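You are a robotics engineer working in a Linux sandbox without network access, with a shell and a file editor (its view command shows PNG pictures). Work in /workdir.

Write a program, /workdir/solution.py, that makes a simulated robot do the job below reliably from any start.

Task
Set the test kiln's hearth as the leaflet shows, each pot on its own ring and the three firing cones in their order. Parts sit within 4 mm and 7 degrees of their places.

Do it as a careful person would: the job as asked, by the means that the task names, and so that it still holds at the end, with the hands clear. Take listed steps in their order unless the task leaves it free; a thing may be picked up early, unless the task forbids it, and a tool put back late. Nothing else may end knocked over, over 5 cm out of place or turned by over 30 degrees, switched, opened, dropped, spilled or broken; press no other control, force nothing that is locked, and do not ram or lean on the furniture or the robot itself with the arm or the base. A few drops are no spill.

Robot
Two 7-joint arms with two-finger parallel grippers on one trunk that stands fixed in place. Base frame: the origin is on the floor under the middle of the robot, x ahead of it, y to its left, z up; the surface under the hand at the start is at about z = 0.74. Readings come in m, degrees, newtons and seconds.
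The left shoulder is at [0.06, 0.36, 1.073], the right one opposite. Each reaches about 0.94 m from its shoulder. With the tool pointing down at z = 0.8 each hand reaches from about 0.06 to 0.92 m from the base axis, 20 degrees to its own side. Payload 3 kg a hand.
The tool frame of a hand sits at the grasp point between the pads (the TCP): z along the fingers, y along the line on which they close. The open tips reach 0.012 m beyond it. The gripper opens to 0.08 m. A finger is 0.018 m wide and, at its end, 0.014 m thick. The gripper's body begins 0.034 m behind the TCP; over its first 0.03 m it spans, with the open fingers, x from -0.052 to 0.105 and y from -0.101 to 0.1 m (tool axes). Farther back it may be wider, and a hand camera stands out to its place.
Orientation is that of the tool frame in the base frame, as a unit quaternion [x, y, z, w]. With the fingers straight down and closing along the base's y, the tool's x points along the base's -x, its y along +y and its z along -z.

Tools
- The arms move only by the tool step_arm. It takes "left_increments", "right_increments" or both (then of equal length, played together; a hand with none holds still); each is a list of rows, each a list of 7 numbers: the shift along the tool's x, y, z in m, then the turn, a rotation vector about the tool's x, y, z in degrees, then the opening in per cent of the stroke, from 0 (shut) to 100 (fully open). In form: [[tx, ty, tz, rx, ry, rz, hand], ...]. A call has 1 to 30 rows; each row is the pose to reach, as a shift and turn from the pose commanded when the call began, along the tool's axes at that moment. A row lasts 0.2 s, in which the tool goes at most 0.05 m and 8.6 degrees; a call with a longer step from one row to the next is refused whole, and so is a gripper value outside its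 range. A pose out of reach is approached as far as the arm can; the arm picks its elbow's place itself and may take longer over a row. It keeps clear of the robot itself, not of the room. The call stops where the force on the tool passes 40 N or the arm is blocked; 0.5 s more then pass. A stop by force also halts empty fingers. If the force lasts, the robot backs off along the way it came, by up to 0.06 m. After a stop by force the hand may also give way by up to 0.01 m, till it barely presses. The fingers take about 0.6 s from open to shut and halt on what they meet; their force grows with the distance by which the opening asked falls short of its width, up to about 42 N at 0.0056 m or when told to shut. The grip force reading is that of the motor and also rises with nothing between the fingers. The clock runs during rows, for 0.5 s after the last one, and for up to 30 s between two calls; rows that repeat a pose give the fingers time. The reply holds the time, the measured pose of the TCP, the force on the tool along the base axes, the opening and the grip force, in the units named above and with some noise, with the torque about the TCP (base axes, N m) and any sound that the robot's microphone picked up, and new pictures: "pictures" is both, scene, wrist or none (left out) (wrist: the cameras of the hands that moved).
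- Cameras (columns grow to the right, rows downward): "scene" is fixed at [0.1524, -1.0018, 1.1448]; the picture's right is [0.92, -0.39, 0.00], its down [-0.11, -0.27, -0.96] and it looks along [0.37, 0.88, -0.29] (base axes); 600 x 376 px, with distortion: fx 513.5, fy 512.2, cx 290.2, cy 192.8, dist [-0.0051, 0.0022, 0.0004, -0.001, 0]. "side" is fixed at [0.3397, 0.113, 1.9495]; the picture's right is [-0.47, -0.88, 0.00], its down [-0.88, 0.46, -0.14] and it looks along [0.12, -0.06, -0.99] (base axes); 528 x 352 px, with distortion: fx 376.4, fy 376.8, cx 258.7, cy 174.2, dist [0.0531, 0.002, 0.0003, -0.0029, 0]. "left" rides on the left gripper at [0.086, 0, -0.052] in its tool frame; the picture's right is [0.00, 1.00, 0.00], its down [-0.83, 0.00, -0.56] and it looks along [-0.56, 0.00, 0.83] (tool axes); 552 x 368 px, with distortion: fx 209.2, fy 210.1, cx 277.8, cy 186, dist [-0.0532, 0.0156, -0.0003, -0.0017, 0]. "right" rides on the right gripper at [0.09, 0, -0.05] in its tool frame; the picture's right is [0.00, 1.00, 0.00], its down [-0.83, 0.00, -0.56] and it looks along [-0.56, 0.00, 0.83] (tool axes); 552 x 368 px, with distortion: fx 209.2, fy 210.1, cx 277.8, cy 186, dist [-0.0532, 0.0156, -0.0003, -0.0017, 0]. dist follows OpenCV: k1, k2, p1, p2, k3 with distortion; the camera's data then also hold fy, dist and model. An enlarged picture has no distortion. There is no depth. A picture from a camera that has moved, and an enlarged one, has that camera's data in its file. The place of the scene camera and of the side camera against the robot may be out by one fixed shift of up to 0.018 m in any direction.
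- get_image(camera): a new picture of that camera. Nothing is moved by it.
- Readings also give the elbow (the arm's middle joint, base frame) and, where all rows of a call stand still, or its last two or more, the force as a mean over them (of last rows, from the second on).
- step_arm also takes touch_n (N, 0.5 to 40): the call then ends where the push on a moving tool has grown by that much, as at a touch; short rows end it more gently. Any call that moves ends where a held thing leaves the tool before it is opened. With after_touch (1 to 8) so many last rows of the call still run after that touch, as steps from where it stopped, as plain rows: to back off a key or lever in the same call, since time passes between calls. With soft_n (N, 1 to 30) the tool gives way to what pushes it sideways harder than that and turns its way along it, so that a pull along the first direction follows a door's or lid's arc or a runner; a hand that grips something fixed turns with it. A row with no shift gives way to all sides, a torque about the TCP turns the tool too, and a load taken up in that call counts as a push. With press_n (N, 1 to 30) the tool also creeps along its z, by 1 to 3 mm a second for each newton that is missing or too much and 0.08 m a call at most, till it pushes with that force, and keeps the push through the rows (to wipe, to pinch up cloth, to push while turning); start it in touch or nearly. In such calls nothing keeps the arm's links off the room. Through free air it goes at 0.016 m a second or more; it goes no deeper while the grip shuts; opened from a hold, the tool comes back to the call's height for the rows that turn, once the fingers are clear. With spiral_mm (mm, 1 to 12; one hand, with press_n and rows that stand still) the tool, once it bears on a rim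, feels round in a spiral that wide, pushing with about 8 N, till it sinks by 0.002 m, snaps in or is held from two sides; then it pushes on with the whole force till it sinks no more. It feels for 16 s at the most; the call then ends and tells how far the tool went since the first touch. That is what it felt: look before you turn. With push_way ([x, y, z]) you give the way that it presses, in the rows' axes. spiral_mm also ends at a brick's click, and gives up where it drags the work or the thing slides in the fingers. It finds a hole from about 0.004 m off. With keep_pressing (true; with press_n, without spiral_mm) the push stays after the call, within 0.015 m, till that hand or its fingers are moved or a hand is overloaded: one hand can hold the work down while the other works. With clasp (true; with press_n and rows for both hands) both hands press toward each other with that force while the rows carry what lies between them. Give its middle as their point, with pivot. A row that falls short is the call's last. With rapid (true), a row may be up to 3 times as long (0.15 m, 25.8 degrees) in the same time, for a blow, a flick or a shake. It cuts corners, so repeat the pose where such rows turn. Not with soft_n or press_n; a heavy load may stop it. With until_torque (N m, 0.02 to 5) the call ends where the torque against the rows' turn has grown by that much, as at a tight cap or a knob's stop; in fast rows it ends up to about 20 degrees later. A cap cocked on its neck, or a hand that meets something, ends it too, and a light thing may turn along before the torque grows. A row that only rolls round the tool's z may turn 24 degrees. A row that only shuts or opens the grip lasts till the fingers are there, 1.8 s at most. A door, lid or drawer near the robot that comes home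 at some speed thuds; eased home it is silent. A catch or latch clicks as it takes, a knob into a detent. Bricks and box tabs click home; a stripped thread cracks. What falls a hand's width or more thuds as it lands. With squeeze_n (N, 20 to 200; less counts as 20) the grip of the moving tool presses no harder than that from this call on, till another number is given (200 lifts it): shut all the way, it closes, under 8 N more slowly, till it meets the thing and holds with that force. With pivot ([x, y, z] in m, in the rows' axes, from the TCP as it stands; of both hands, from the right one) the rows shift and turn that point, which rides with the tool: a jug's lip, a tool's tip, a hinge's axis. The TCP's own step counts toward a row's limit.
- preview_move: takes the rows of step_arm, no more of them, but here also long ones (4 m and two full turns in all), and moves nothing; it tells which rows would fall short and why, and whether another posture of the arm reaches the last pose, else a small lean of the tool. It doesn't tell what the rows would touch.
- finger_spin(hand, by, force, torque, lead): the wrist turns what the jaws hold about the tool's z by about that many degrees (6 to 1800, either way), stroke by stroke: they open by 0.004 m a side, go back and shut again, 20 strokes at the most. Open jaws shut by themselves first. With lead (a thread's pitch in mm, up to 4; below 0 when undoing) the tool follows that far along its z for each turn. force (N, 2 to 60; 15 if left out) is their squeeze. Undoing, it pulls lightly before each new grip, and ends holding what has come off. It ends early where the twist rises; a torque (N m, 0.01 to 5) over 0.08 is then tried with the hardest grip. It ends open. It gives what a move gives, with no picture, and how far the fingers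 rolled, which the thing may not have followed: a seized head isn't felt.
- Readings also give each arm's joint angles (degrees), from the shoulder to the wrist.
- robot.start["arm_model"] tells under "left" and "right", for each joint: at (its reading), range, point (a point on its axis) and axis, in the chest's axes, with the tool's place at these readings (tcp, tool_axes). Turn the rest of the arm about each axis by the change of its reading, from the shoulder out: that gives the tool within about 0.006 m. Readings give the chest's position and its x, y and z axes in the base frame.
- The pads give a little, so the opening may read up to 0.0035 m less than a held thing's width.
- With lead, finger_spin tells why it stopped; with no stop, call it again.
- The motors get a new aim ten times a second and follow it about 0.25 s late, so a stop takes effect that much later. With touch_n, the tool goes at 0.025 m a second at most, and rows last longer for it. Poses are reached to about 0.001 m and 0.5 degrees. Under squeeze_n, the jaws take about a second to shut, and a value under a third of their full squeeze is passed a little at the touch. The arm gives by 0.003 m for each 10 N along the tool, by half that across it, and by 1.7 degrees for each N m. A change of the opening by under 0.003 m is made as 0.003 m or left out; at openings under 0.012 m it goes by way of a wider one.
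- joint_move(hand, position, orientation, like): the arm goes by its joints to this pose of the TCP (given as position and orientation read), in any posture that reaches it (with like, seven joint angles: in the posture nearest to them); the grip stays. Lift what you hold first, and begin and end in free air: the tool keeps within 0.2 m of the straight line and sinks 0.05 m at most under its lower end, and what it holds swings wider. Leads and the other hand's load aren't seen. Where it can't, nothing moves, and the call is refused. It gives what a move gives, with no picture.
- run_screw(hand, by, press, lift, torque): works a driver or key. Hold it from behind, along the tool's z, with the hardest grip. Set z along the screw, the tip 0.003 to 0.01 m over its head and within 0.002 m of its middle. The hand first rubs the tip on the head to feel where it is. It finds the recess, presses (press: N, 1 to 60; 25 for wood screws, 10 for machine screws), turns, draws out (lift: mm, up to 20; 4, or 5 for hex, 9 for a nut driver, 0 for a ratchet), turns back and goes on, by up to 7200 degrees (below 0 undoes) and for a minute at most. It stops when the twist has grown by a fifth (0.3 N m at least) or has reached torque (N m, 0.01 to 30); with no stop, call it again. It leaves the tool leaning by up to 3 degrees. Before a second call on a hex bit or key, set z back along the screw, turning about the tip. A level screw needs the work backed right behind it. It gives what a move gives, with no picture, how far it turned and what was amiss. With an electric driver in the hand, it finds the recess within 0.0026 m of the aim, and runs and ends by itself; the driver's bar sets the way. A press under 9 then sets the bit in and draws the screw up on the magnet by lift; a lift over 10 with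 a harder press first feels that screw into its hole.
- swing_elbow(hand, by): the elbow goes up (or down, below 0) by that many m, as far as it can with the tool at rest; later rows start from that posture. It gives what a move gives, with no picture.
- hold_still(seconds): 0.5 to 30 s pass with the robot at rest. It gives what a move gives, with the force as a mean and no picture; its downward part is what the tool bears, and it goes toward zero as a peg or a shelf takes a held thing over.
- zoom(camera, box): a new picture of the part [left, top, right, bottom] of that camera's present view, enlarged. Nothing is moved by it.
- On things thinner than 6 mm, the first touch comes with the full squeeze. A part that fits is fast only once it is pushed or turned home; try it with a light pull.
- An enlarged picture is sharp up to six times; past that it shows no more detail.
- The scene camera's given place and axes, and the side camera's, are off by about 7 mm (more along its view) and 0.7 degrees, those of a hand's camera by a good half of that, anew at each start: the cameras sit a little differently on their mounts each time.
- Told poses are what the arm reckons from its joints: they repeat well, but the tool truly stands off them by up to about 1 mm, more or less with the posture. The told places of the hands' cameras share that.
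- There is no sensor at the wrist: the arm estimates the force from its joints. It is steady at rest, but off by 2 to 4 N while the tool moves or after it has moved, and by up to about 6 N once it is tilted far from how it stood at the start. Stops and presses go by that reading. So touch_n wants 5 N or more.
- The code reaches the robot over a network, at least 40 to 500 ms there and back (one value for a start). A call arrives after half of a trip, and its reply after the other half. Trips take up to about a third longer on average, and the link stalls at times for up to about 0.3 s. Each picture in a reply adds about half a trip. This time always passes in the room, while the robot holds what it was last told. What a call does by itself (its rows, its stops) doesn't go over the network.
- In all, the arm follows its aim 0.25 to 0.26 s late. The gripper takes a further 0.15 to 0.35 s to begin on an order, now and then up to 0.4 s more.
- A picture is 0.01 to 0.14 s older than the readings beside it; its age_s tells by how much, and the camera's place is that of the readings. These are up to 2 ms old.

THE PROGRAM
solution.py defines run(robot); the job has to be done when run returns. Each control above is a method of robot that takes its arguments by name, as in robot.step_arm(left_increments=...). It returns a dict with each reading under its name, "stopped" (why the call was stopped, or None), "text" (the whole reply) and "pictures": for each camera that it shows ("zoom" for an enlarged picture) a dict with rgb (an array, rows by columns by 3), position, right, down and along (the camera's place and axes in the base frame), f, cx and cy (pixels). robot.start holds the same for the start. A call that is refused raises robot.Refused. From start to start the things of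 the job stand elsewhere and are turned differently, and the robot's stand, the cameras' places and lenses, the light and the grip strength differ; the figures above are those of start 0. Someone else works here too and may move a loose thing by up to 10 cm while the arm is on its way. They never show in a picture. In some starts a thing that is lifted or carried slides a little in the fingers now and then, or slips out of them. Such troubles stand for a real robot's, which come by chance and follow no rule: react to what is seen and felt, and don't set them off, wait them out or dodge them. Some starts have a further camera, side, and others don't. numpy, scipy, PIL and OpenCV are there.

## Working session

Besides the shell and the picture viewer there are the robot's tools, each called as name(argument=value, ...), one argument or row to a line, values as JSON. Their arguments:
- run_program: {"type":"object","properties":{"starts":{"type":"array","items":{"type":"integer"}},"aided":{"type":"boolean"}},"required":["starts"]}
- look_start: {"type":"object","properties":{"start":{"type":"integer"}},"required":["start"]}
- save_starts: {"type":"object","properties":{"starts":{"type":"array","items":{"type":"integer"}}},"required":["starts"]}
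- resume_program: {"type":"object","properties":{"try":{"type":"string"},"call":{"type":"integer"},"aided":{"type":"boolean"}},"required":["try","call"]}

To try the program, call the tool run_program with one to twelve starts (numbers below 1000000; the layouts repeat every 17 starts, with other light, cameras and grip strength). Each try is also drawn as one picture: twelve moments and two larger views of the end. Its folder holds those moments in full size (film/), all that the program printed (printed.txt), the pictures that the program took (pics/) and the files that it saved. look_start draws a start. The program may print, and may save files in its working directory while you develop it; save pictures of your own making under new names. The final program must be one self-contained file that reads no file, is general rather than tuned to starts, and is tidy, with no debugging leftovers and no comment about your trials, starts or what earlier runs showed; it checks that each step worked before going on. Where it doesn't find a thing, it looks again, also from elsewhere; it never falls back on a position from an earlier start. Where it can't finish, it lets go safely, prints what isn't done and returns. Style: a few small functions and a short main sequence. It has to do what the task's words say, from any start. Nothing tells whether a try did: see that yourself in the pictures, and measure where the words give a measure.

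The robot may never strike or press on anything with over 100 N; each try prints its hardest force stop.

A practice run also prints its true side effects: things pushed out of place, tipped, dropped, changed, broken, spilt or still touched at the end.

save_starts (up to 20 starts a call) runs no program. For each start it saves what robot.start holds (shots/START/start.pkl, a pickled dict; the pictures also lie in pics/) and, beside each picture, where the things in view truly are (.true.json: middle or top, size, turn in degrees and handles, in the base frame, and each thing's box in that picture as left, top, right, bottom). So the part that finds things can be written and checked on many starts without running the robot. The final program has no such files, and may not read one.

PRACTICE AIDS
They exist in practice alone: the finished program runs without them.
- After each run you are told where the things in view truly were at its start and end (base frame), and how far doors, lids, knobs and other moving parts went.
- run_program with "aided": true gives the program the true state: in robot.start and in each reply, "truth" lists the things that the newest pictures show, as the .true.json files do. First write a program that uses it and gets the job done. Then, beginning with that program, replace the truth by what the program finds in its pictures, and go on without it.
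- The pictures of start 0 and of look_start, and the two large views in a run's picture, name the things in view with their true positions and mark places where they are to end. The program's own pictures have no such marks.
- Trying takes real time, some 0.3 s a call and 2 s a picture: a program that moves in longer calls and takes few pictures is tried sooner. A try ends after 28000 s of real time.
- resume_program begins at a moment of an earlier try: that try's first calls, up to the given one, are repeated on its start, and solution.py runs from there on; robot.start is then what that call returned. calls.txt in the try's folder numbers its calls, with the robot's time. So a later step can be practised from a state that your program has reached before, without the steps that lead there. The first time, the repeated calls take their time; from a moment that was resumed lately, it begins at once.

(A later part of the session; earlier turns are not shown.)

```bash
cd /workdir; cat src/a_model.py src/b_vision.py
```

```text
"""Sets the test kiln's hearth: props, pots, shelves, cone holder and cones, in the leaflet's order."""
import itertools
from contextlib import suppress
from dataclasses import dataclass, field, replace
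from functools import cache

import cv2
import numpy as np
from scipy.ndimage import gaussian_filter1d
from scipy.optimize import least_squares
from scipy.spatial.transform import Rotation

MM = 0.001
BENCH = 0.74
UP = np.array([0.0, 0.0, 1.0])


def turn(axis, degrees):
    return Rotation.from_euler(axis, degrees, degrees=True).as_matrix()


def spin(vector):
    return Rotation.from_rotvec(vector).as_matrix()


def unit(vector):
    return vector / (np.linalg.norm(vector) + 1e-12)


def wrap(angle, period=360):
    return (angle + period / 2) % period - period / 2


def compass(count):
    angles = np.arange(count) * 2 * np.pi / count
    return np.c_[np.cos(angles), np.sin(angles)]


def oblong(half_x, half_y):
    return np.array([(half_x, half_y), (-half_x, half_y), (-half_x, -half_y), (half_x, -half_y)], float)


def circle(x, y, radius):
    return (x, y) + radius * compass(32)


def border(x, y, half_x, half_y):
    corners = (x, y) + oblong(half_x, half_y)
    return np.concatenate([np.linspace(a, b, 12, endpoint=False) for a, b in zip(corners, np.roll(corners, -1, 0))])


# ---------------------------------------------------------------- the parts

@dataclass(eq=False)
class Shape:
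    """A stack of cross-sections (height, scale of the corners, rounding radius), in mm."""
    sections: list
    corners: np.ndarray = field(default_factory=lambda: np.zeros((1, 2)))
    period: int = 0                                # the turn after which it looks the same; 0 if round
    rims: list = field(default_factory=list)       # edges on its top face
    lines: list = field(default_factory=list)      # lines painted on its top face
    holes: list = field(default_factory=list)      # where other parts go into it

    def __post_init__(self):
        ways = compass(48)
        outermost = self.corners[np.argmax(ways @ self.corners.T, 1)]
        self.loops = MM * np.array([np.c_[scale * outermost + radius * ways, np.full(len(ways), z)]
                                    for z, scale, radius in self.sections])
        self.height, self.flat = self.loops[-1, 0, 2], self.period >= 180
        self.radius = np.linalg.norm(self.loops[..., :2], axis=2).max()

    def tilted(self, degrees, roll=0):
        """Its pose on level ground when it is tipped by that much, with its middle over the origin."""
        axes = turn('y', -degrees) @ turn('z', roll)
        return Pose(-axes[:, 2] * (1, 1, 0) * self.height / 2 - (self.loops @ axes[2]).min() * UP, axes)


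def prop_shape(body):
    return Shape([(0, 0, 15), (body - 1.4, 0, 15), (body, 0, 6.5), (body + 13.6, 0, 6.5), (body + 18.7, 0, 4)])


def slab(half_x, half_y, height, period, rims=(), lines=(), holes=()):
    return Shape([(0, 1, 0), (height, 1, 0)], oblong(half_x, half_y), period, rims, lines, holes)


PINS = [(60, -78), (60, 78), (-60, 0)]
BACK_RING, LEFT_RING, RIGHT_RING = RINGS = [(46, 0), (-44, 64), (-44, -64)]
JAR_RING, HOLDER_FRAME = (-22, 50), (0, -40)
CONE_HOLES, CONE_COLOURS = [(0, 26), (0, 0), (0, -26)], ('pink', 'yellow', 'green')
RACK_HOLES = [(0, 46.8), (0, 0), (0, -46.8)]
CONE_FOOT = 5 * MM

RING_LINES = [circle(*ring, 25.2) for ring in RINGS]
SHELF_RIMS = [circle(*pin, 8) for pin in PINS] + [border(0, 0, 82, 100)]
HEARTH = slab(100, 114, 40, 360, lines=RING_LINES)
MIDDLE_SHELF = slab(82, 100, 8, 360, SHELF_RIMS, RING_LINES)
TOP_SHELF = slab(82, 100, 8, 360, SHELF_RIMS, [circle(*JAR_RING, 25.2), border(*HOLDER_FRAME, 19.45, 41.4)])
HOLDER = slab(16, 39, 18, 180, [circle(*hole, 9.64) for hole in CONE_HOLES] + [border(0, 0, 16, 39)], holes=CONE_HOLES)
RACK = slab(17, 65, 18, 180, [circle(*hole, 10.2) for hole in RACK_HOLES] + [border(0, 0, 17, 65)], holes=RACK_HOLES)
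STAND = slab(41, 50, 35, 180)
TALL_PROP, SHORT_PROP = prop_shape(88), prop_shape(60)
BOTTLE = Shape([(0, 9.2, 8.1), (9, 12.4, 6.3), (42.7, 12.4, 6.3), (46, 10.5, 7.7), (62.7, 0, 8.7), (68.2, 0, 8.7),
                (74.7, 0, 10.5), (76, 0, 9.6)], oblong(1, 1), 90)
CUP = Shape([(0, 0, 17.7), (15.5, 0, 23.3), (23, 0, 24.3), (46, 0, 24.9)], rims=[circle(0, 0, 24.9), circle(0, 0, 20.7)])
JAR = Shape([(0, 0, 18.9), (14.3, 0, 23.9), (29.9, 0, 23.9), (38, 0, 20.9)], rims=[circle(0, 0, 17.1)], holes=[(0, 0)])
LID = Shape([(0, 0, 15), (7.2, 0, 15), (7.2, 0, 22.9), (9.5, 0, 22.9), (13, 0, 6.5), (26, 0, 6.5)])
CONE = Shape([(0, 9.2, 0), (60, 3.2, 0)], compass(3), 120)

# Log colour against the bench's blue: (red - green, green - blue, brightness), then the spread of each.
COLOURS = {
    'bench': ((0.00, 0.00, -0.1), (0.05, 0.05, 0.45)),
    'white': ((0.22, 0.22, 0.2), (0.04, 0.04, 0.60)),
    'brick': ((0.29, 0.30, 0.4), (0.04, 0.04, 0.45)),
    'tan': ((0.31, 0.39, 0.0), (0.06, 0.06, 0.50)),
    'brown': ((0.57, 0.58, -0.5), (0.10, 0.13, 0.45)),
    'black': ((0.50, 0.30, -1.35), (0.12, 0.11, 0.28)),
    'shade': ((0.35, 0.12, -1.9), (0.25, 0.12, 0.25)),
    'green': ((-0.09, 0.42, -0.25), (0.08, 0.12, 0.55)),
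    'blue': ((-0.17, -0.22, -0.5), (0.07, 0.07, 0.50)),
    'red': ((1.10, 0.45, -1.0), (0.22, 0.15, 0.55)),
    'yellow': ((0.44, 1.00, -0.5), (0.12, 0.25, 0.65)),
    'pink': ((0.62, 0.13, -0.15), (0.12, 0.07, 0.40)),
}
ALSO_LOOKS = {'tan': {'brick': 0.6}, 'brick': {'tan': 0.6}, 'white': {'brick': 0.3}, 'black': {'shade': 0.8},
              'brown': {'black': 0.4, 'shade': 0.4}, 'red': {'shade': 0.5, 'black': 0.2}, 'yellow': {'shade': 0.4}}


@dataclass(eq=False)
class Pose:
    at: np.ndarray = field(default_factory=lambda: np.zeros(3))
    axes: np.ndarray = field(default_factory=lambda: np.eye(3))

    def __matmul__(self, other):
        return Pose(self.world(other.at), self.axes @ other.axes)

    def __add__(self, shift):
        return Pose(self.at + shift, self.axes)

    def inverse(self):
        return Pose(-self.at @ self.axes, self.axes.T)

    def world(self, points):
        return self.at + points @ self.axes.T

    @property
    def upright(self):
        return self.axes[2, 2] > 0.99

    @property
    def fallen(self):
        return self.axes[2, 2] < 0.6

    @property
    def yaw(self):
        return np.degrees(np.arctan2(self.axes[1, 0], self.axes[0, 0]))


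@dataclass(eq=False)
class Thing(Pose):
    """A part; its place is the middle of its underside."""
    name: str = ''
    shape: Shape = None
    colour: str = ''

    @property
    def middle(self):
        return self.spot((0, 0), self.shape.height / 2)

    @property
    def shelf(self):
        return self.shape in (MIDDLE_SHELF, TOP_SHELF)

    @property
    def points(self):
        return self.world(self.shape.loops.reshape(-1, 3))

    def spot(self, xy, z=None):
        """A point given in mm on its top face (or at the height z), in the base frame."""
        return self.world(np.array([xy[0] * MM, xy[1] * MM, self.shape.height if z is None else z]))

    def moved(self, pose):
        return Thing(pose.at, pose.axes, self.name, self.shape, self.colour)

    def set(self, pose):
        self.at, self.axes = pose.at, pose.axes


def part(name, shape, colour):
    return Thing(name=name, shape=shape, colour=colour)


def turned(axis, degrees):
    return Pose(axes=turn(axis, degrees))


# ---------------------------------------------------------------- seeing

SEARCH_YAWS = {0: [0], 90: range(0, 90, 15), 120: range(0, 120, 15), 180: range(-90, 90, 6), 360: range(-45, 46, 3)}


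@dataclass
class Lens:
    """What is learnt about a hand's camera, for all its pictures."""
    mount: np.ndarray = field(default_factory=lambda: np.zeros(9))         # its shift and turn, and its arm's offset
    bench: np.ndarray = None                                               # the tone in which it shows the bench


class View:
    """A hand camera's picture."""

    def __init__(self, picture, lens, hand_parts):
        self.picture, self.lens, self.mount, self.hand_parts = picture, lens, lens.mount, hand_parts
        u, _, v = np.linalg.svd(np.array([picture['right'], picture['down'], picture['along']], float).T)
        self.told_axes = u @ v
        self.rgb = cv2.GaussianBlur(picture['rgb'].astype(np.float32), (0, 0), 0.7)
        self.likeness = {}

    @property
    def eye(self):
        return self.picture['position'] + self.told_axes @ self.mount[:3] + self.mount[6:]

    def project(self, points):
        local = (points - self.eye) @ (self.told_axes @ spin(self.mount[3:6]))
        x, y = (np.clip(local[..., k] / np.maximum(local[..., 2], 1e-3), -4, 4) for k in (0, 1))
        k1, k2, p1, p2, _ = self.picture.get('dist', [0] * 5)
        r = np.minimum(x * x + y * y, 3)
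        gain = 1 + k1 * r + k2 * r * r
        x, y = x * gain + 2 * p1 * x * y + p2 * (r + 2 * x * x), y * gain + p1 * (r + 2 * y * y) + 2 * p2 * x * y
        f = self.picture['f']
        return np.stack([self.picture['cx'] + f * x, self.picture['cy'] + self.picture.get('fy', f) * y], -1)

    def scale(self, point):
        """Pixels per metre at that point."""
        return self.picture['f'] / max((point - self.eye) @ self.told_axes[:, 2], 0.02)

    def clear(self, things=()):
        """1 where neither the hand nor one of these things is in the way."""
        mask = np.ones(self.rgb.shape[:2], np.float32)
        for solid in self.hand_parts + [thing.world(pair) for thing in things for pair in frusta(thing.shape)]:
            cv2.fillConvexPoly(mask, cv2.convexHull(self.project(solid).round().astype(np.int32)), 0)
        return cv2.erode(mask, np.ones((3, 3)))

    def like(self, colour):
        """How likely each pixel is to have that colour."""
        if not self.likeness:
            r, g, b = np.log(self.rgb + 12).transpose(2, 0, 1)
            tone = np.dstack([r - g, g - b, (r + g + b) / 3])
            if self.lens.bench is None:
                blueness = -tone[..., 0] - tone[..., 1]
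                self.lens.bench = np.median(tone[np.abs(blueness - np.percentile(blueness, 92)) < 0.05], 0)
            tone -= self.lens.bench
            odds = {name: np.exp(-0.5 * (((tone - mean) / spread) ** 2).sum(2)) for name, (mean, spread) in COLOURS.items()}
            total = sum(odds.values()) + 1e-3
            for name, value in odds.items():
                value = value + sum(weight * odds[other] for other, weight in ALSO_LOOKS.get(name, {}).items())
                self.likeness[name] = (value / total).astype(np.float32)
            line = cv2.morphologyEx(g, cv2.MORPH_BLACKHAT, np.ones((7, 7)))
            self.likeness['line'] = np.clip(line / 0.15, 0, 1)
        return self.likeness[colour]

    def coloured(self, thing, colour, known):
        """The share of that colour in the picture where the thing should be; nan if it is mostly out of sight."""
        hiding = [other for other in known if hides(other, thing, self)]
        shown = self.clear(hiding) - self.clear(hiding + [thing])
        whole = cv2.contourArea(cv2.convexHull(self.project(thing.points).astype(np.float32)))
        return (self.like(colour) * shown).sum() / shown.sum() if shown.sum() > 0.4 * whole + 30 else np.nan


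def frusta(shape):
    return [np.r_[low, high] for low, high in zip(shape.loops, shape.loops[1:])]


def sample(image, pixels):
    return cv2.remap(image, pixels.astype(np.float32), None, cv2.INTER_LINEAR)


def plan_view(views, masks, colour, grid, z):
    """The views laid over each other on the plane at height z: the colour's summed likeness and the number of views."""
    points = np.dstack([grid, np.full(grid.shape[:2], z)])
    total = sum(sample(np.dstack([view.like(colour) * mask, mask]), view.project(points)) for view, mask in zip(views, masks))
    return total[..., 0], total[..., 1]


def cuts(thing):
    """Level cuts through the thing: the height of each and its outline about the thing's place."""
    loops = thing.shape.loops
    starts, ends = (thing.world(np.r_[along, around].reshape(-1, 3))
                    for along, around in ((loops[:-1], loops), (loops[1:], np.roll(loops, 1, 1))))
    low, high = np.sort([starts[:, 2], ends[:, 2]], 0)
    shares = [0.999] if thing.shape.flat and thing.upright else [0.08, 0.3, 0.5, 0.72, 0.94]
    for z in low.min() + (high.max() - low.min()) * np.array(shares):
        a, b = (points[(low < z) & (z <= high)] for points in (starts, ends))
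        crossings = a + (b - a) * ((z - a[:, 2]) / (b - a)[:, 2])[:, None]
        yield z, cv2.convexHull((crossings - thing.at)[:, :2].astype(np.float32))[:, 0]


def stencils(thing, cut, yaw, cell, half):
    """Patterns (colour, sign, cells) that the thing leaves in the plan view at the height of that cut."""
    def drawn(loops, width):
        cells = np.zeros((2 * half + 1,) * 2, np.float32)
        for loop in loops:
            corners = [(16 * (half + (loop @ turn('z', yaw)[:2, :2].T)[:, ::-1] / cell)).round().astype(np.int32)]
            cv2.polylines(cells, corners, True, 1, width, shift=4) if width else cv2.fillPoly(cells, corners, 1, shift=4)
        return cells
    shape, inside = thing.shape, drawn([cut], 0)
    around = cv2.dilate(inside, cv2.getStructuringElement(cv2.MORPH_ELLIPSE, (int(0.016 / cell) | 1,) * 2)) - inside
    if shape in (HOLDER, RACK) and thing.upright:
        holes = drawn([MM * rim for rim in shape.rims[:3]], 0)
        return [(thing.colour, 1, inside - holes), (thing.colour, -0.5, around), (thing.colour, -0.5, holes)]
    patterns = [(thing.colour, 1, inside), (thing.colour, -0.7, around)]
    if shape.lines:
        patterns += [('line', 2, drawn([MM * line for line in shape.lines], 2)), ('line', -2, inside)]
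    return patterns


def search(thing, views, span, known=(), cell=0.003):
    """Slides and turns the thing on its level, within span. Returns where it best explains the views' colours."""
    levels, foot = list(cuts(thing)), thing.points[:, 2].min()
    known = [other for other in known if not (thing.shape is CONE and other.shape.holes)]
    masks = [view.clear([other for other in known if other.points[:, 2].max() > foot + 0.002]) for view in views]
    half = int((max(np.linalg.norm(cut, axis=1).max() for _, cut in levels) + 0.012) / cell)
    xs, ys = (thing.at[k] + cell * np.arange(-n, n + 1) for k, n in enumerate((np.array(span) / cell).astype(int) + half))
    grid = np.stack(np.meshgrid(xs, ys, indexing='ij'), -1)
    places = grid[half:-half, half:-half]
    places = np.dstack([places, np.full(places.shape[:2], thing.at[2])])
    yaws = SEARCH_YAWS[thing.shape.period] if thing.upright else range(0, 360, 12)
    scores = np.zeros((len(yaws), *places.shape[:2]))
    for z, cut in levels:
        plans = {colour: plan_view(views, masks, colour, grid, z) for colour in [thing.colour] + ['line'] * bool(thing.shape.lines)}
        for k, yaw in enumerate(yaws):
            for colour, sign, cells in stencils(thing, cut, yaw, cell, half):
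                likeness, seen = (cv2.matchTemplate(layer, cells / cells.sum(), cv2.TM_CCORR) for layer in plans[colour])
                scores[k] += sign * likeness / (seen + 0.15) / len(levels)
    for other in known:
        scores[:, gaps(places + 0.003 * UP, other) < 0.002] = -1
    found = []
    while len(found) < 5 and scores.max() > (0.45 * found[0][0] if found else 0.03):
        k, i, j = np.unravel_index(scores.argmax(), scores.shape)
        found.append((scores[k, i, j], thing.moved(Pose(places[i, j], turn('z', yaws[k]) @ thing.axes))))
        scores[:, np.linalg.norm(places - places[i, j], axis=2) < 0.016] = -1
    return found


def find(thing, poses, views, span, known=()):
    """Sets the thing to where colours and edges show it, resting as in one of the poses and within span of it.
    Returns whether there is such a place."""
    guesses = sorted((guess for pose in poses for guess in search(thing.moved(pose), views, span, known)), key=lambda g: -g[0])
    best = 0
    for score, guess in guesses[:6 + len(poses)]:
        square = np.isclose(guess.axes[2, 2], round(guess.axes[2, 2]))        # it stands or lies flat, and doesn't lean
        merit = 0.7 * score + 0.1 * square
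        share = fit(guess, views, None if square else (5, 5, 4, 10, 10, 10), known)
        if share > 0.55 and merit + share > best:
            best = merit + share
            thing.set(guess)
    return best


def gaps(points, thing):
    """How far each point is from the thing and from the space under it."""
    local = (points - thing.at) @ thing.axes
    corner = np.abs(thing.shape.loops[..., :2]).max((0, 1))
    if thing.shape.flat:
        aside = np.linalg.norm(np.maximum(np.abs(local[..., :2]) - corner, 0), axis=-1)
    else:
        aside = np.maximum(np.linalg.norm(local[..., :2], axis=-1) - thing.shape.radius, 0)
    return np.hypot(aside, np.maximum(local[..., 2] - thing.shape.height, 0))


def outline(thing, view):
    """Points of the thing (in its own frame) that lie on its silhouette, with the picture's normals there."""
    solids = frusta(thing.shape)
    step = min(view.scale(thing.at) * 0.002 * (1 + 20 * thing.shape.radius), 25)
    hulls, points, normals, owners = [], [], [], []
    for k, solid in enumerate(solids):
        pixels = view.project(thing.world(solid)).astype(np.float32)
        order = cv2.convexHull(pixels, returnPoints=False)[:, 0]
        order = np.r_[order, order[0]]
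        hulls.append(pixels[order])
        sides = np.diff(hulls[-1], axis=0)
        run = np.r_[0, np.cumsum(np.linalg.norm(sides, axis=1))]
        stops = np.arange(step / 2, run[-1], step)
        side = sides[np.searchsorted(run, stops) - 1]
        points.append(np.stack([np.interp(stops, run, solid[order, axis]) for axis in range(3)], 1))
        normals.append(np.c_[side[:, 1], -side[:, 0]] / np.linalg.norm(side, axis=1)[:, None])
        owners += [k] * len(stops)
    points, normals = np.concatenate(points), np.concatenate(normals)
    pixels = view.project(thing.world(points)) + 0.5 * normals
    shown = [all(k == owner or cv2.pointPolygonTest(hull, tuple(pixel), False) < 0 for k, hull in enumerate(hulls))
             for pixel, owner in zip(pixels, owners)]
    return points[shown], normals[shown]


def features(thing, view):
    """Silhouette, rims and painted lines: points in the thing's frame, normals in the picture, and which are lines."""
    shape, eye, loops = thing.shape, thing.inverse().world(view.eye), []
    if thing.upright or eye[2] > shape.height:
        loops = [np.c_[MM * loop, np.full(len(loop), shape.height)] for loop in (*shape.rims, *shape.lines)]
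    elif eye[2] < 0 and not shape.period:
        loops = shape.loops[:1]
    from_above = shape.flat and thing.upright and eye[2] > 0.085
    found = [] if from_above else [(*outline(thing, view), False)]
    for k, points in enumerate(loops):
        pixels = view.project(thing.world(points))
        along = np.roll(pixels, -1, 0) - np.roll(pixels, 1, 0)
        normals = np.c_[along[:, 1], -along[:, 0]] / (np.linalg.norm(along, axis=1)[:, None] + 1e-9)
        found.append((points, normals, k >= len(loops) - len(shape.lines)))
    return (np.concatenate([f[0] for f in found]), np.concatenate([f[1] for f in found]),
            np.concatenate([np.full(len(f[0]), f[2]) for f in found]))


class Trace:
    """How strongly the picture shows an edge or a line at each offset across each of a thing's features."""

    def __init__(self, thing, view, mask, reach, floor=0):
        points, normals, painted = features(thing, view)
        pixels = view.project(thing.world(points))
        seen = (sample(mask, pixels[None])[0] > 0.99) & (thing.world(points)[:, 2] > floor)
        self.view, self.points, self.normals, self.pixels = view, points[seen], normals[seen], pixels[seen]
        self.scale = view.scale(thing.world(points.mean(0)))
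        self.offsets = np.arange(-1, 1.001, 1 / 40) * (reach + 4 / self.scale)
        self.strength = np.zeros((seen.sum(), len(self.offsets)))
        if seen.any():
            colours = sample(view.rgb, self.pixels[:, None] + self.scale * self.offsets[:, None] * self.normals[:, None])
            pitch = self.offsets[1] - self.offsets[0]
            blur = max(0.8 / self.scale, reach / 12)
            slope = gaussian_filter1d(colours, blur / pitch, axis=1, order=1) * blur / pitch
            grey = slope.mean(2, keepdims=True)
            edge = np.linalg.norm(grey + 2.5 * (slope - grey), axis=2)
            blur = max(blur, 0.0007) / pitch
            line = gaussian_filter1d(colours[..., 1], blur, axis=1) - gaussian_filter1d(colours[..., 1], 2.5 * blur, axis=1)
            contrast = np.where(painted[seen, None], np.maximum(-line, 0), edge) / (colours.mean((1, 2))[:, None] + 30)
            self.strength = contrast / (contrast + 0.05)

    def shifts(self, thing):
        """How far each feature has moved across itself, in metres, if the thing is there."""
        return ((self.view.project(thing.world(self.points)) - self.pixels) * self.normals).sum(1) / self.scale

    def score(self, shifts):
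        index = np.rint((shifts - self.offsets[0]) / (self.offsets[1] - self.offsets[0])).astype(int)
        return self.strength[np.arange(len(self.points)), np.clip(index, 0, len(self.offsets) - 1)].sum(-1)

    def peaks(self):
        """The offset of the strongest near edge of each feature, and its strength."""
        rows = np.arange(len(self.points))
        crest = (self.strength > np.roll(self.strength, 1, 1)) & (self.strength >= np.roll(self.strength, -1, 1))
        merit = (self.strength * crest * np.exp(-2 * (self.offsets / self.offsets[-1]) ** 2))[:, 1:-1]
        k = merit.argmax(1) + 1
        before, top, after = (self.strength[rows, k + j] for j in (-1, 0, 1))
        between = np.clip(0.5 * (before - after) / np.minimum(before - 2 * top + after, -1e-9), -1, 1)
        return self.offsets[k] + between * (self.offsets[1] - self.offsets[0]), top * crest[rows, k]


def nudged(thing, twist, frame):
    """The thing after a small shift and turn in that frame."""
    return thing.moved(frame @ Pose(twist[:3], spin(twist[3:])) @ frame.inverse() @ thing)


def fit(thing, views, play, known=(), frame=None):
    """Lays the thing's edges on those in the views. play bounds the shift (mm) and turn (degrees) about the
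    frame's axes; without it, the thing stays on its level. Returns the share of its features that were found."""
    frame, level = frame or Pose(thing.middle), None if play else thing.at[2]
    play = play or (5, 5, 1, 0, 0, 10 * bool(thing.shape.period or not thing.upright))
    play = np.r_[MM * np.array(play[:3], float), np.radians(play[3:])]
    masks = [view.clear([other for other in known if hides(other, thing, view)]) for view in views]
    floor = max((other.spot((0, 0))[2] - 0.001 for other in known if other.shape.holes and not gaps(thing.at, other)), default=0)
    draws = np.random.default_rng(0).uniform(-1, 1, (3000, 6))
    lever = thing.shape.radius if thing.upright else thing.shape.height / 2
    state, share = np.zeros(6), 0
    for width in (1, 0.3, 0.1, 0, 0, 0):
        here = nudged(thing, state * play, frame)
        reach = max(1.2 * width * (play[:3].max() + play[3:].max() * lever), 0.001)
        traces = [trace for trace in (Trace(here, view, mask, reach, floor) for view, mask in zip(views, masks)) if len(trace.points)]
        if sum(len(trace.points) for trace in traces) < 12:
            return 0
        slopes = [np.array([trace.shifts(nudged(thing, (state + 0.01 * unit) * play, frame)) for unit in np.eye(6)]) / 0.01
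                  for trace in traces]
        if width:
            tries = width * draws
            scores = sum(trace.score(tries @ slope) for trace, slope in zip(traces, slopes))
            state = state + tries[np.argmax(scores * (1 - 0.03 * ((state + tries) ** 2 * (play > 0)).sum(1)))]
            continue
        offsets, strength = (np.concatenate(part) for part in zip(*(trace.peaks() for trace in traces)))
        noise = np.concatenate([np.full(len(trace.points), 0.0002 + 0.3 / trace.scale) for trace in traces])
        slope, step = np.concatenate(slopes, 1).T / noise[:, None], np.zeros(6)
        for _ in range(5):
            misfit = offsets / noise - slope @ step
            weights = strength / (1 + misfit ** 2)
            step = np.linalg.solve(slope.T * weights @ slope + 4 * np.eye(6), slope.T * weights @ (offsets / noise) - 4 * state)
        state, share = state + step, np.mean((np.abs(misfit) < 2) & (strength > 0.25))
    seen = nudged(thing, state * play, frame)
    thing.set(seen + (level - seen.at[2]) * UP if level else seen)
    return share


def hides(other, thing, view):
    """Whether the other thing may stand between the camera and the thing."""
    nearer = np.linalg.norm((other.at - view.eye)[:2]) < np.linalg.norm((thing.at - view.eye)[:2]) + 0.02
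    own, its = thing.points[:, 2], other.points[:, 2]
    return its.min() > max(own.max() - 0.015, own.min() + 0.002) or (nearer and its.max() > own.min() + 0.02)
```

```bash
cd /workdir; cat src/c_arm.py src/d_plan.py
```

```text
# ---------------------------------------------------------------- moving

DOWN = np.diag([-1.0, 1.0, -1.0])
SIDES = {'left': 1, 'right': -1}
WIDE_OPEN = 0.08
UPPER_ARM, FOREARM = 0.327, 0.393


class Trouble(Exception):
    """A step did not work."""


class Blocked(Trouble):
    """An arm met something on its way."""

    def __init__(self, arm, pose, how):
        super().__init__(f'the {arm.side} arm {how}')
        self.arm, self.pose = arm, pose


class OutOfReach(Blocked):
    """An arm's joints don't take it to a pose."""


class Lost(Trouble):
    """A part is not where it was thought to be."""

    def __init__(self, thing, how):
        super().__init__(f'the {thing.name} {how}')
        self.thing = thing


def pointing(at, yaw=0, lean=0):
    """A tool pose with the fingers down, turned by yaw and leaning toward that yaw."""
    return Pose(np.array(at, float), turn('z', yaw) @ turn('y', -lean) @ DOWN)


def alike(one, other, metres, degrees):
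    return np.linalg.norm(one.at - other.at) < metres and np.trace(one.axes.T @ other.axes) > 1 + 2 * np.cos(np.radians(degrees))


def block(xs, ys, zs):
    return MM * np.array(list(itertools.product(xs, ys, zs)), float)


def hand_outline(opening):
    """Convex solids in the tool frame that cover what a hand's camera sees of its own hand."""
    half = opening / 2 / MM
    solids = [block((-30, 30), (-104, 104), (-44, -34))]
    for s in (1, -1):
        solids.append(block((-10, 10), (s * (half - 1), s * (half + 16)), (-7, 13)))
        solids.append(np.r_[block((-11, 11), (s * (half + 3), s * (half + 18)), [-6]),
                            block((-13, 13), (s * half, s * (half + 29)), (-36, -22))])
    return solids


class Arm:
    def __init__(self, robot, side):
        self.robot, self.side, self.sign = robot, side, SIDES[side]
        self.reading = robot.start
        self.shoulder = np.array(robot.start['chest position']) + robot.start['arm_model'][side]['point'][0]
        self.grip, self.load = WIDE_OPEN, None
        self.lens = Lens()
        camera, back = robot.start['pictures'][side], self.pose.inverse()
        self.camera = dict(camera, position=back.world(np.array(camera['position'])),
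                           **{key: back.axes @ camera[key] for key in ('right', 'down', 'along')})

    @property
    def pose(self):
        return Pose(self.reading[self.side + '_position'] + self.lens.mount[6:],
                    Rotation.from_quat(self.reading[self.side + '_orientation']).as_matrix())

    @property
    def opening(self):
        return self.reading[self.side + '_opening']

    def bearing(self, at):
        return np.degrees(np.arctan2(*(at - self.shoulder)[1::-1]))

    def forearm(self, pose):
        """With the tool at this pose and the elbow up: the wrist joint's place, the way back along the forearm,
        and the way to the side on which the forearm runs past the wrist."""
        along = pose.axes[:, 2]
        flange = pose.at - 0.207 * along
        back = direct = unit(self.shoulder - flange)
        for _ in range(2):
            way = back + 0.3 * direct
            inward = unit(way - way @ along * along)
            wrist = flange + 0.088 * inward
            line, span = unit(self.shoulder - wrist), np.linalg.norm(self.shoulder - wrist)
            rise = np.arccos(min((span ** 2 + FOREARM ** 2 - UPPER_ARM ** 2) / (2 * span * FOREARM), 1)) + 0.21
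            back = np.cos(rise) * line + np.sin(rise) * unit(UP - line[2] * line)
        return wrist, back, self.sign * np.cross(inward, along)

    def stretch(self, pose):
        """The distance from shoulder to wrist."""
        return np.linalg.norm(self.forearm(pose)[0] - self.shoulder)

    def unwound(self, pose):
        """The pose as (x, y, z, tilt about x, tilt about y, yaw), the yaw counted within the wrist's range."""
        axis = np.cross(pose.axes[:, 2], UP)
        tilt = unit(axis) * np.arctan2(np.linalg.norm(axis), -pose.axes[2, 2])
        ahead = spin(-tilt) @ -pose.axes[:, 0]
        middle = self.bearing(pose.at) - 45 * self.sign
        return np.r_[pose.at, np.degrees(tilt[:2]), middle + wrap(np.degrees(np.arctan2(ahead[1], ahead[0])) - middle)]

    def between(self, start, end, step):
        """Poses from start to end, at most step (m) apart and turning the way that the wrist allows."""
        a, b = self.unwound(start), self.unwound(end)
        count = int(max(np.linalg.norm((b - a)[:3]) / step, (np.linalg.norm((b - a)[3:5]) + abs(b - a)[5]) / min(7, 300 * step)))
        return [Pose(x[:3], spin(np.r_[np.radians(x[3:5]), 0]) @ turn('z', x[5]) @ DOWN) for x in np.linspace(a, b, count + 2)[1:]]

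    def rows(self, poses, grips):
        steps = [self.pose.inverse() @ pose for pose in poses]
        return {self.side + '_increments': [
            [*step.at.tolist(), *Rotation.from_matrix(step.axes).as_rotvec(degrees=True).tolist(), min(float(grip) / 0.0008, 100)]
            for step, grip in zip(steps, grips)]}

    def follow(self, poses, grips, **options):
        """Runs through the poses, one a row, with the load following. Only a touch that is felt for may end it early."""
        for first in range(0, len(poses), 24):
            start, rows, self.grip = self.pose, poses[first:first + 24], grips[first:first + 24][-1]
            self.reading = self.robot.step_arm(**self.rows(rows, grips[first:]), **options)
            stopped, load = self.reading['stopped'] or '', self.load
            if load:
                load.set(self.pose @ start.inverse() @ load)
                if self.opening < 0.002 or 'left the tool' in stopped:
                    self.load = None
                    raise Lost(load, 'slipped from the fingers')
            if stopped and 'touch_n' not in options:
                raise Blocked(self, self.pose, 'was ' + stopped)
            if stopped:
                return
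            if not alike(self.pose, rows[-1], 0.015, 6):
                raise OutOfReach(self, poses[-1], 'fell short')

    def go(self, *stops, grip=None, step=0.04, **options):
        """Goes in straight lines through the stops."""
        path = [self.pose]
        for stop in stops:
            path += self.between(path[-1], stop, step)
        self.follow(path[1:] + path[-1:], [self.grip if grip is None else grip] * len(path), **options)

    def settle(self, pose, within):
        """Comes down to the pose, again from a little higher while the hand ends up beside it."""
        for _ in range(4):
            self.go(pose + 0.005 * UP, pose, step=0.004, touch_n=7)
            if self.reading['stopped'] or np.linalg.norm((self.pose.at - pose.at)[:2]) < within:
                return

    def straighten(self):
        """Brings the elbow back into the upright plane through the hand, which stays where it is."""
        joints, bearing = self.reading[self.side + '_joint angles'], self.bearing(self.pose.at)
        if max(abs(joints[2]), abs(joints[4])) > 7:
            like = [-self.sign * bearing, -27, 0, 145, 0, 62, self.sign * (self.unwound(self.pose)[5] - bearing)]
            self.reading = self.robot.joint_move(hand=self.side, position=self.reading[self.side + '_position'],
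                                                 orientation=self.reading[self.side + '_orientation'], like=like)

    def set_grip(self, opening, **options):
        self.load = None
        self.follow([self.pose] * 3, [opening] * 3, **options)

    def can_reach(self, *stops):
        path = [self.pose]
        for stop in stops:
            path += self.between(path[-1], stop, 0.04)[::-12][::-1]
        try:
            return 'short' not in self.robot.preview_move(**self.rows(path[1:], [self.grip] * len(path)))['text']
        except self.robot.Refused:
            return True

    def look(self, at=None, radius=None):
        """A picture from this hand; enlarged, if given a place and the radius to be shown around it."""
        hand = [self.pose.world(solid) for solid in hand_outline(self.opening)]
        if at is None:
            return View(self.robot.get_image(camera=self.side)['pictures'][self.side], self.lens, hand)
        own, local = View(self.camera, self.lens, []), self.pose.inverse().world(at)
        size = np.array(self.camera['rgb'].shape[1::-1])
        half = size / 2 * np.clip(2 * radius * own.scale(local) / size[1], 1 / 6, 1)
        middle = np.clip(own.project(local), half, size - half)
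        box = [int(edge) for edge in np.r_[middle - half, middle + half]]
        return View(self.robot.zoom(camera=self.side, box=box)['pictures']['zoom'], self.lens, hand)


# ---------------------------------------------------------------- keeping clear

CELL, CORNER, CELLS = 0.0025, np.array([0.05, -1.0]), (560, 800)
MARGINS = {0.003: np.inf, 0.006: 4, 0.010: 2, 0.016: 1}           # the cost of coming that close to something


def shell(xs, ys, zs):
    points = block(xs, ys, zs)
    return points[((points == points.min(0)) | (points == points.max(0))).any(1)]


BALL = np.array([(*(np.cos(rise) * way), np.sin(rise)) for rise in np.radians([-80, -60, -40, -20, 0]) for way in compass(14)])
FOREARM_BALLS = MM * np.array([(0, -5, 66), (0, 40, 66), (0, 80, 66), (50, 82, 58), (100, 82, 55), (150, 70, 60),
                               (200, 35, 72), (250, 0, 75)])        # back from the wrist, aside, radius
PALM = np.r_[shell((-26, -13, 0, 13, 26), range(-90, 91, 9), (-34, -48, -62, -78, -95)),
             block((-24, -12, 0, 12, 24), (-101, 101), (-40, -52, -66, -80)),
             shell((-53, -40), (-16, -5, 5, 16), (-42, -55, -70)),
             block(range(36, 80, 9), (-6, 6), [-50]),
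             shell(range(76, 117, 10), (-19, -6, 6, 19), range(-78, -35, 14)),
             [(*(0.058 * way), z) for way in compass(28) for z in np.arange(-0.26, -0.115, 0.02)]]


@cache
def finger_points(opening):
    half = opening / 2 / MM
    return np.concatenate([block((-9, -3, 3, 9), s * (half + np.array(ys)), [z]) for s in (1, -1) for z, ys in (
        (12, (0, 7, 14)), (4, (0, 15)), (-4, (0, 16)), (-12, (6, 21)), (-20, (10, 19, 27)), (-28, (10, 27)))])


def arm_points(arm, pose):
    """Points on the palm, the wrist and the underside of the forearm."""
    wrist, back, aside = arm.forearm(pose)
    balls = wrist + FOREARM_BALLS[:, :2] @ (back, aside)
    return np.r_[pose.world(PALM), (balls[:, None] + FOREARM_BALLS[:, 2, None, None] * BALL).reshape(-1, 3)]


def surface(thing):
    """Points all over the thing, for clearance."""
    loops = thing.shape.loops
    if thing.shape.flat:
        return thing.world(shell(*np.linspace(loops.min((0, 1)), loops.max((0, 1)), 12).T / MM))
    return thing.world(np.linspace(loops[:-1, ::3], loops[1:, ::3], 7).reshape(-1, 3))


def disc(radius, cell=CELL):
    return cv2.getStructuringElement(cv2.MORPH_ELLIPSE, (2 * round(radius / cell) + 1,) * 2)


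class Relief:
    """The heights of the room and of the things in it, widened by each of the margins."""

    def __init__(self, room, things):
        heights = np.zeros(CELLS, np.float32)
        for solid in sorted((thing.world(pair) for thing in things for pair in frusta(thing.shape)), key=lambda s: s[:, 2].max()):
            corners = (16 * (solid[:, :2] - CORNER)[:, ::-1] / CELL).round().astype(np.int32)
            cv2.fillConvexPoly(heights, cv2.convexHull(corners), solid[:, 2].max(), shift=4)
        self.widened = {margin: cv2.dilate(np.maximum(heights, room), disc(margin - CELL / 2)) for margin in MARGINS}

    def depth(self, points, margin):
        """How far the deepest of the points lies under the relief."""
        i, j = np.clip(np.rint((points[:, :2] - CORNER) / CELL), 0, np.array(CELLS) - 1).astype(int).T
        return (self.widened[margin][i, j] - points[:, 2]).max()

    def cost(self, arm, pose, opening):
        """How awkward the pose is for the arm; infinite if it is out of reach or touches something."""
        fingers = pose.world(finger_points(opening))
        if self.depth(fingers, min(MARGINS)) > -0.001 or np.linalg.norm(pose.at - 0.207 * pose.axes[:, 2] - arm.shoulder) > 0.8:
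            return np.inf
        stretch, wound = arm.stretch(pose), arm.unwound(pose)
        twist = abs(wound[5] - arm.bearing(pose.at) + 45 * arm.sign) + 0.6 * min(np.linalg.norm(wound[3:5]), 45)
        if stretch > 0.712 or twist > 150:
            return np.inf
        cost = 100 * max(stretch - 0.68, 0) + 2 * max(stretch - 0.5, 0) + 0.03 * max(twist - 110, 0) + 0.002 * twist
        for points, headroom in ((arm_points(arm, pose), 1), (fingers, 0)):
            cost += next((price for margin, price in MARGINS.items() if self.depth(points, margin) > -headroom * margin - 0.001), 0)
        return cost


# ---------------------------------------------------------------- choosing grasps

@dataclass
class Grip:
    tips: float                    # height of the finger tips on the part
    width: float                   # of the part there
    spare: float                   # how much wider the fingers open to take it
    yaws: tuple = (0,)             # of the hand against the part
    centre: tuple = (0, 0)         # between the fingers
    cost: float = 0


ANY_SIDE = tuple(range(0, 90, 15))
GRIPS = {
    TALL_PROP: [Grip(0.066, 0.030, 0.022)],
    SHORT_PROP: [Grip(0.038, 0.030, 0.022), Grip(0.046, 0.030, 0.012, cost=3)],
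    BOTTLE: [Grip(0.062, 0.018, 0.022, ANY_SIDE), Grip(0.066, 0.018, 0.014, ANY_SIDE, cost=3)],
    CUP: [Grip(0.028, 0.048, 0.018), Grip(0.034, 0.048, 0.010, cost=3)],
    JAR: [Grip(0.012, 0.047, 0.018), Grip(0.019, 0.047, 0.010, cost=3)],
    LID: [Grip(0.0145, 0.013, 0.022)],
    HOLDER: [Grip(0.005, 0.0315, 0.018, (90,)),
             *(Grip(0.009, 0.0315, 0.010, (90,), (0, y), 2 + 100 * abs(y)) for y in (0, 0.022, -0.022)),
             *(Grip(0.010, 0.0775, 0.0025, (0,), (x, 0), 9 + 200 * abs(x)) for x in (0, 0.008, -0.008))],
    CONE: [Grip(0.027, 0.0084, 0.012, (90, 270), (0.0014, 0)), Grip(0.039, 0.0072, 0.012, (90, 270), (0.0012, 0), 3)],
}
FALLEN_GRIPS = {
    TALL_PROP: [Grip(0.060, 0.030, 0.016), Grip(0.060, 0.030, 0.006, cost=3), Grip(0.030, 0.030, 0.010, cost=2),
                Grip(0.004, 0.030, 0.010, cost=4), Grip(0.090, 0.013, 0.006, cost=5)],
    SHORT_PROP: [Grip(0.037, 0.030, 0.016), Grip(0.037, 0.030, 0.006, cost=3), Grip(0.006, 0.030, 0.010, cost=3),
                 Grip(0.062, 0.013, 0.006, cost=4)],
    BOTTLE: [Grip(0.059, 0.018, 0.018, ANY_SIDE), Grip(0.020, 0.037, 0.012, cost=2)],
    CUP: [Grip(0.024, 0.048, 0.016), Grip(0.024, 0.048, 0.006, cost=3)],
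    JAR: [Grip(0.014, 0.047, 0.016), Grip(0.014, 0.047, 0.006, cost=3)],
    LID: [Grip(-0.003, 0.0455, 0.014)],
    HOLDER: [Grip(-0.001, 0.0775, 0.0025, centre=(0.004, 0))],
    CONE: [Grip(0.028, 0.007, 0.016, centre=(0.0095, 0))],
}
RIGHTS = {TALL_PROP: 8, SHORT_PROP: 12, BOTTLE: 15, CUP: 26, JAR: 30, LID: 56, HOLDER: 40, CONE: 4}    # tilts from which it drops onto its foot
LEANS = (0, 8, -12, 16, 24, -24, 32, -36, 40)
SIDE_LEANS = sorted((sign * lean for lean in range(36, 150, 8) for sign in (-1, 1)), key=lambda lean: abs(abs(lean) - 68))
ENGAGES = {TALL_PROP: 0.012, SHORT_PROP: 0.011, LID: 0.007, CONE: 0.013}        # how far it slides onto a pin or into a hole


@dataclass
class Plan:
    cost: float
    arm: Arm
    grip: Grip
    pick: Pose             # the tool in the part's frame when it is taken
    place: Pose            # the tool in the goal's frame when it is let go

    @property
    def sideways(self):
        return self.pick.axes[2, 2] > -0.6


def holding(grip, yaw, lean):
    """The tool in the part's frame, with the middle of the pads on the part's axis."""
    tool = pointing((*grip.centre, grip.tips + 0.0085 * np.abs(turn('y', lean)[0]).sum()), yaw, lean)
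    return tool + -0.0035 * tool.axes[:, 2]


def easiest(arm, relief, pose, holds, opening):
    """The cheapest of the holds on a part in that pose, with its cost. The fingers should close on a level."""
    costs = [relief.cost(arm, tool, opening) + 6 * abs(tool.axes[2, 1]) for tool in (pose @ hold for hold in holds)]
    return min(costs), holds[np.argmin(costs)]


def plans(arms, relief, thing, goal):
    """The ways to take the thing and set it on the goal, best first. A fallen thing is taken from the side."""
    rolls = [turned('z', angle) for angle in range(0, 360, thing.shape.period or 15)]
    plumb = goal.inverse() @ Pose(thing.moved(goal).middle)
    ends, found = rolls if goal.fallen else [plumb @ roll @ plumb.inverse() for roll in rolls], []
    grips, leans = (FALLEN_GRIPS[thing.shape], SIDE_LEANS) if thing.fallen else (GRIPS[thing.shape], LEANS)
    for grip, lean, arm in itertools.product(grips, leans, arms):
        awkward = grip.cost + 0.08 * abs(abs(lean) - abs(leans[0])) + 0.5 * (lean < 0)
        if sum(plan.cost < awkward for plan in found) > 3:
            continue
        for yaw in grip.yaws:
            hold = holding(grip, yaw + 180 * (thing.fallen and lean > 0), lean)
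            if hold.inverse().world(thing.shape.loops)[..., 2].min() < -0.031:             # it would meet the palm
                continue
            picking, pick = easiest(arm, relief, thing, [roll @ hold for roll in rolls], grip.width + grip.spare)
            if picking < np.inf:
                placing, place = easiest(arm, relief, goal, [end @ hold for end in ends], grip.width + min(grip.spare, 0.012))
                if placing < np.inf:
                    found.append(Plan(awkward + picking + placing, arm, grip, pick, place))
    return sorted(found, key=lambda plan: plan.cost)


@dataclass
class ShelfPlan:
    cost: float
    arm: Arm
    slant: float           # of the fingers, away from the robot
    hold: Pose             # the tool in the shelf's frame
    lane: np.ndarray = None        # points that the hand and the shelf sweep over


def hinged(y, degrees):
    """A turn about the line along x that runs through this y."""
    return Pose(np.array([0, y, 0])) @ turned('x', degrees) @ Pose(np.array([0, -y, 0]))


def shelf_holding(side, slant, offset):
    """The tool in a shelf's frame: level, with the finger tips 22 mm in from the edge at that side."""
    axes = turn('x', -90 * side) @ turn('y', -slant) @ DOWN
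    return Pose(np.array([offset, side * 0.078, 0.004]) - 0.012 * axes[:, 2], axes)


def levering(shelf, plan):
    """Tool poses and openings that bring one finger under the shelf's edge and lever it up on its stand."""
    side, steeper, path = plan.arm.sign, 0.16 * plan.slant, []
    for lifted, slope, opening, back in ((0, 42, 0.08, 0.045), (0, 42, 0.08, 0), (5, 38, 0.066, 0), (10, 33, 0.047, 0),
                                         (15, 28, 0.03, 0), (21, 22, 0.016, 0)):
        early = 1 - lifted / 21
        tool = plan.hold + (0, -side * (0.007 - MM * steeper * early), opening / 2 - 0.004) + -back * plan.hold.axes[:, 2]
        path.append((shelf @ hinged(-0.05 * side, side * lifted) @ hinged(0.1 * side, side * (slope + steeper * early - lifted)) @ tool, opening))
    return path


def landing(goal, side):
    """The shelf resting on the far prop, its held edge still a little high so that the palm clears the hearth."""
    return goal @ hinged(-0.078 * side, 3.5 * side)


def leaving(goal, plan):
    """Tool poses and openings that let the shelf down and draw the fingers off it."""
    side = plan.arm.sign
    tilted = goal @ hinged(0.1 * side, 12 * side) @ plan.hold + 0.008 * UP
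    return [(pose, 0.038) for pose in (landing(goal, side) @ plan.hold, tilted, tilted + -0.035 * tilted.axes[:, 2])]


def shelf_plans(arm, room, things, shelf, goal):
    """The ways to take the shelf by its outer edge and lay it on the goal, best first."""
    relief, found = Relief(np.where(room > BENCH + 0.01, room, 0), things), []
    for slant, offset in itertools.product((0, 10, 18, 26, 34, 42), (-0.008, 0.004, 0.016)):
        plan = ShelfPlan(0.1 * slant + 50 * abs(offset - 0.004), arm, slant, shelf_holding(arm.sign, slant, offset))
        paths = levering(shelf, plan), leaving(goal, plan)
        plan.cost += sum(max(relief.cost(arm, pose, opening) for pose, opening in path) for path in paths)
        if plan.cost < np.inf:
            swept = [np.r_[arm_points(arm, pose), pose.world(finger_points(opening))] for pose, opening in sum(paths, [])]
            plan.lane = np.concatenate(swept + [shelf.world(block(range(-87, 88, 6), range(-110, 111, 10), [-25]))])
            found.append(plan)
    return sorted(found, key=lambda plan: plan.cost)
```

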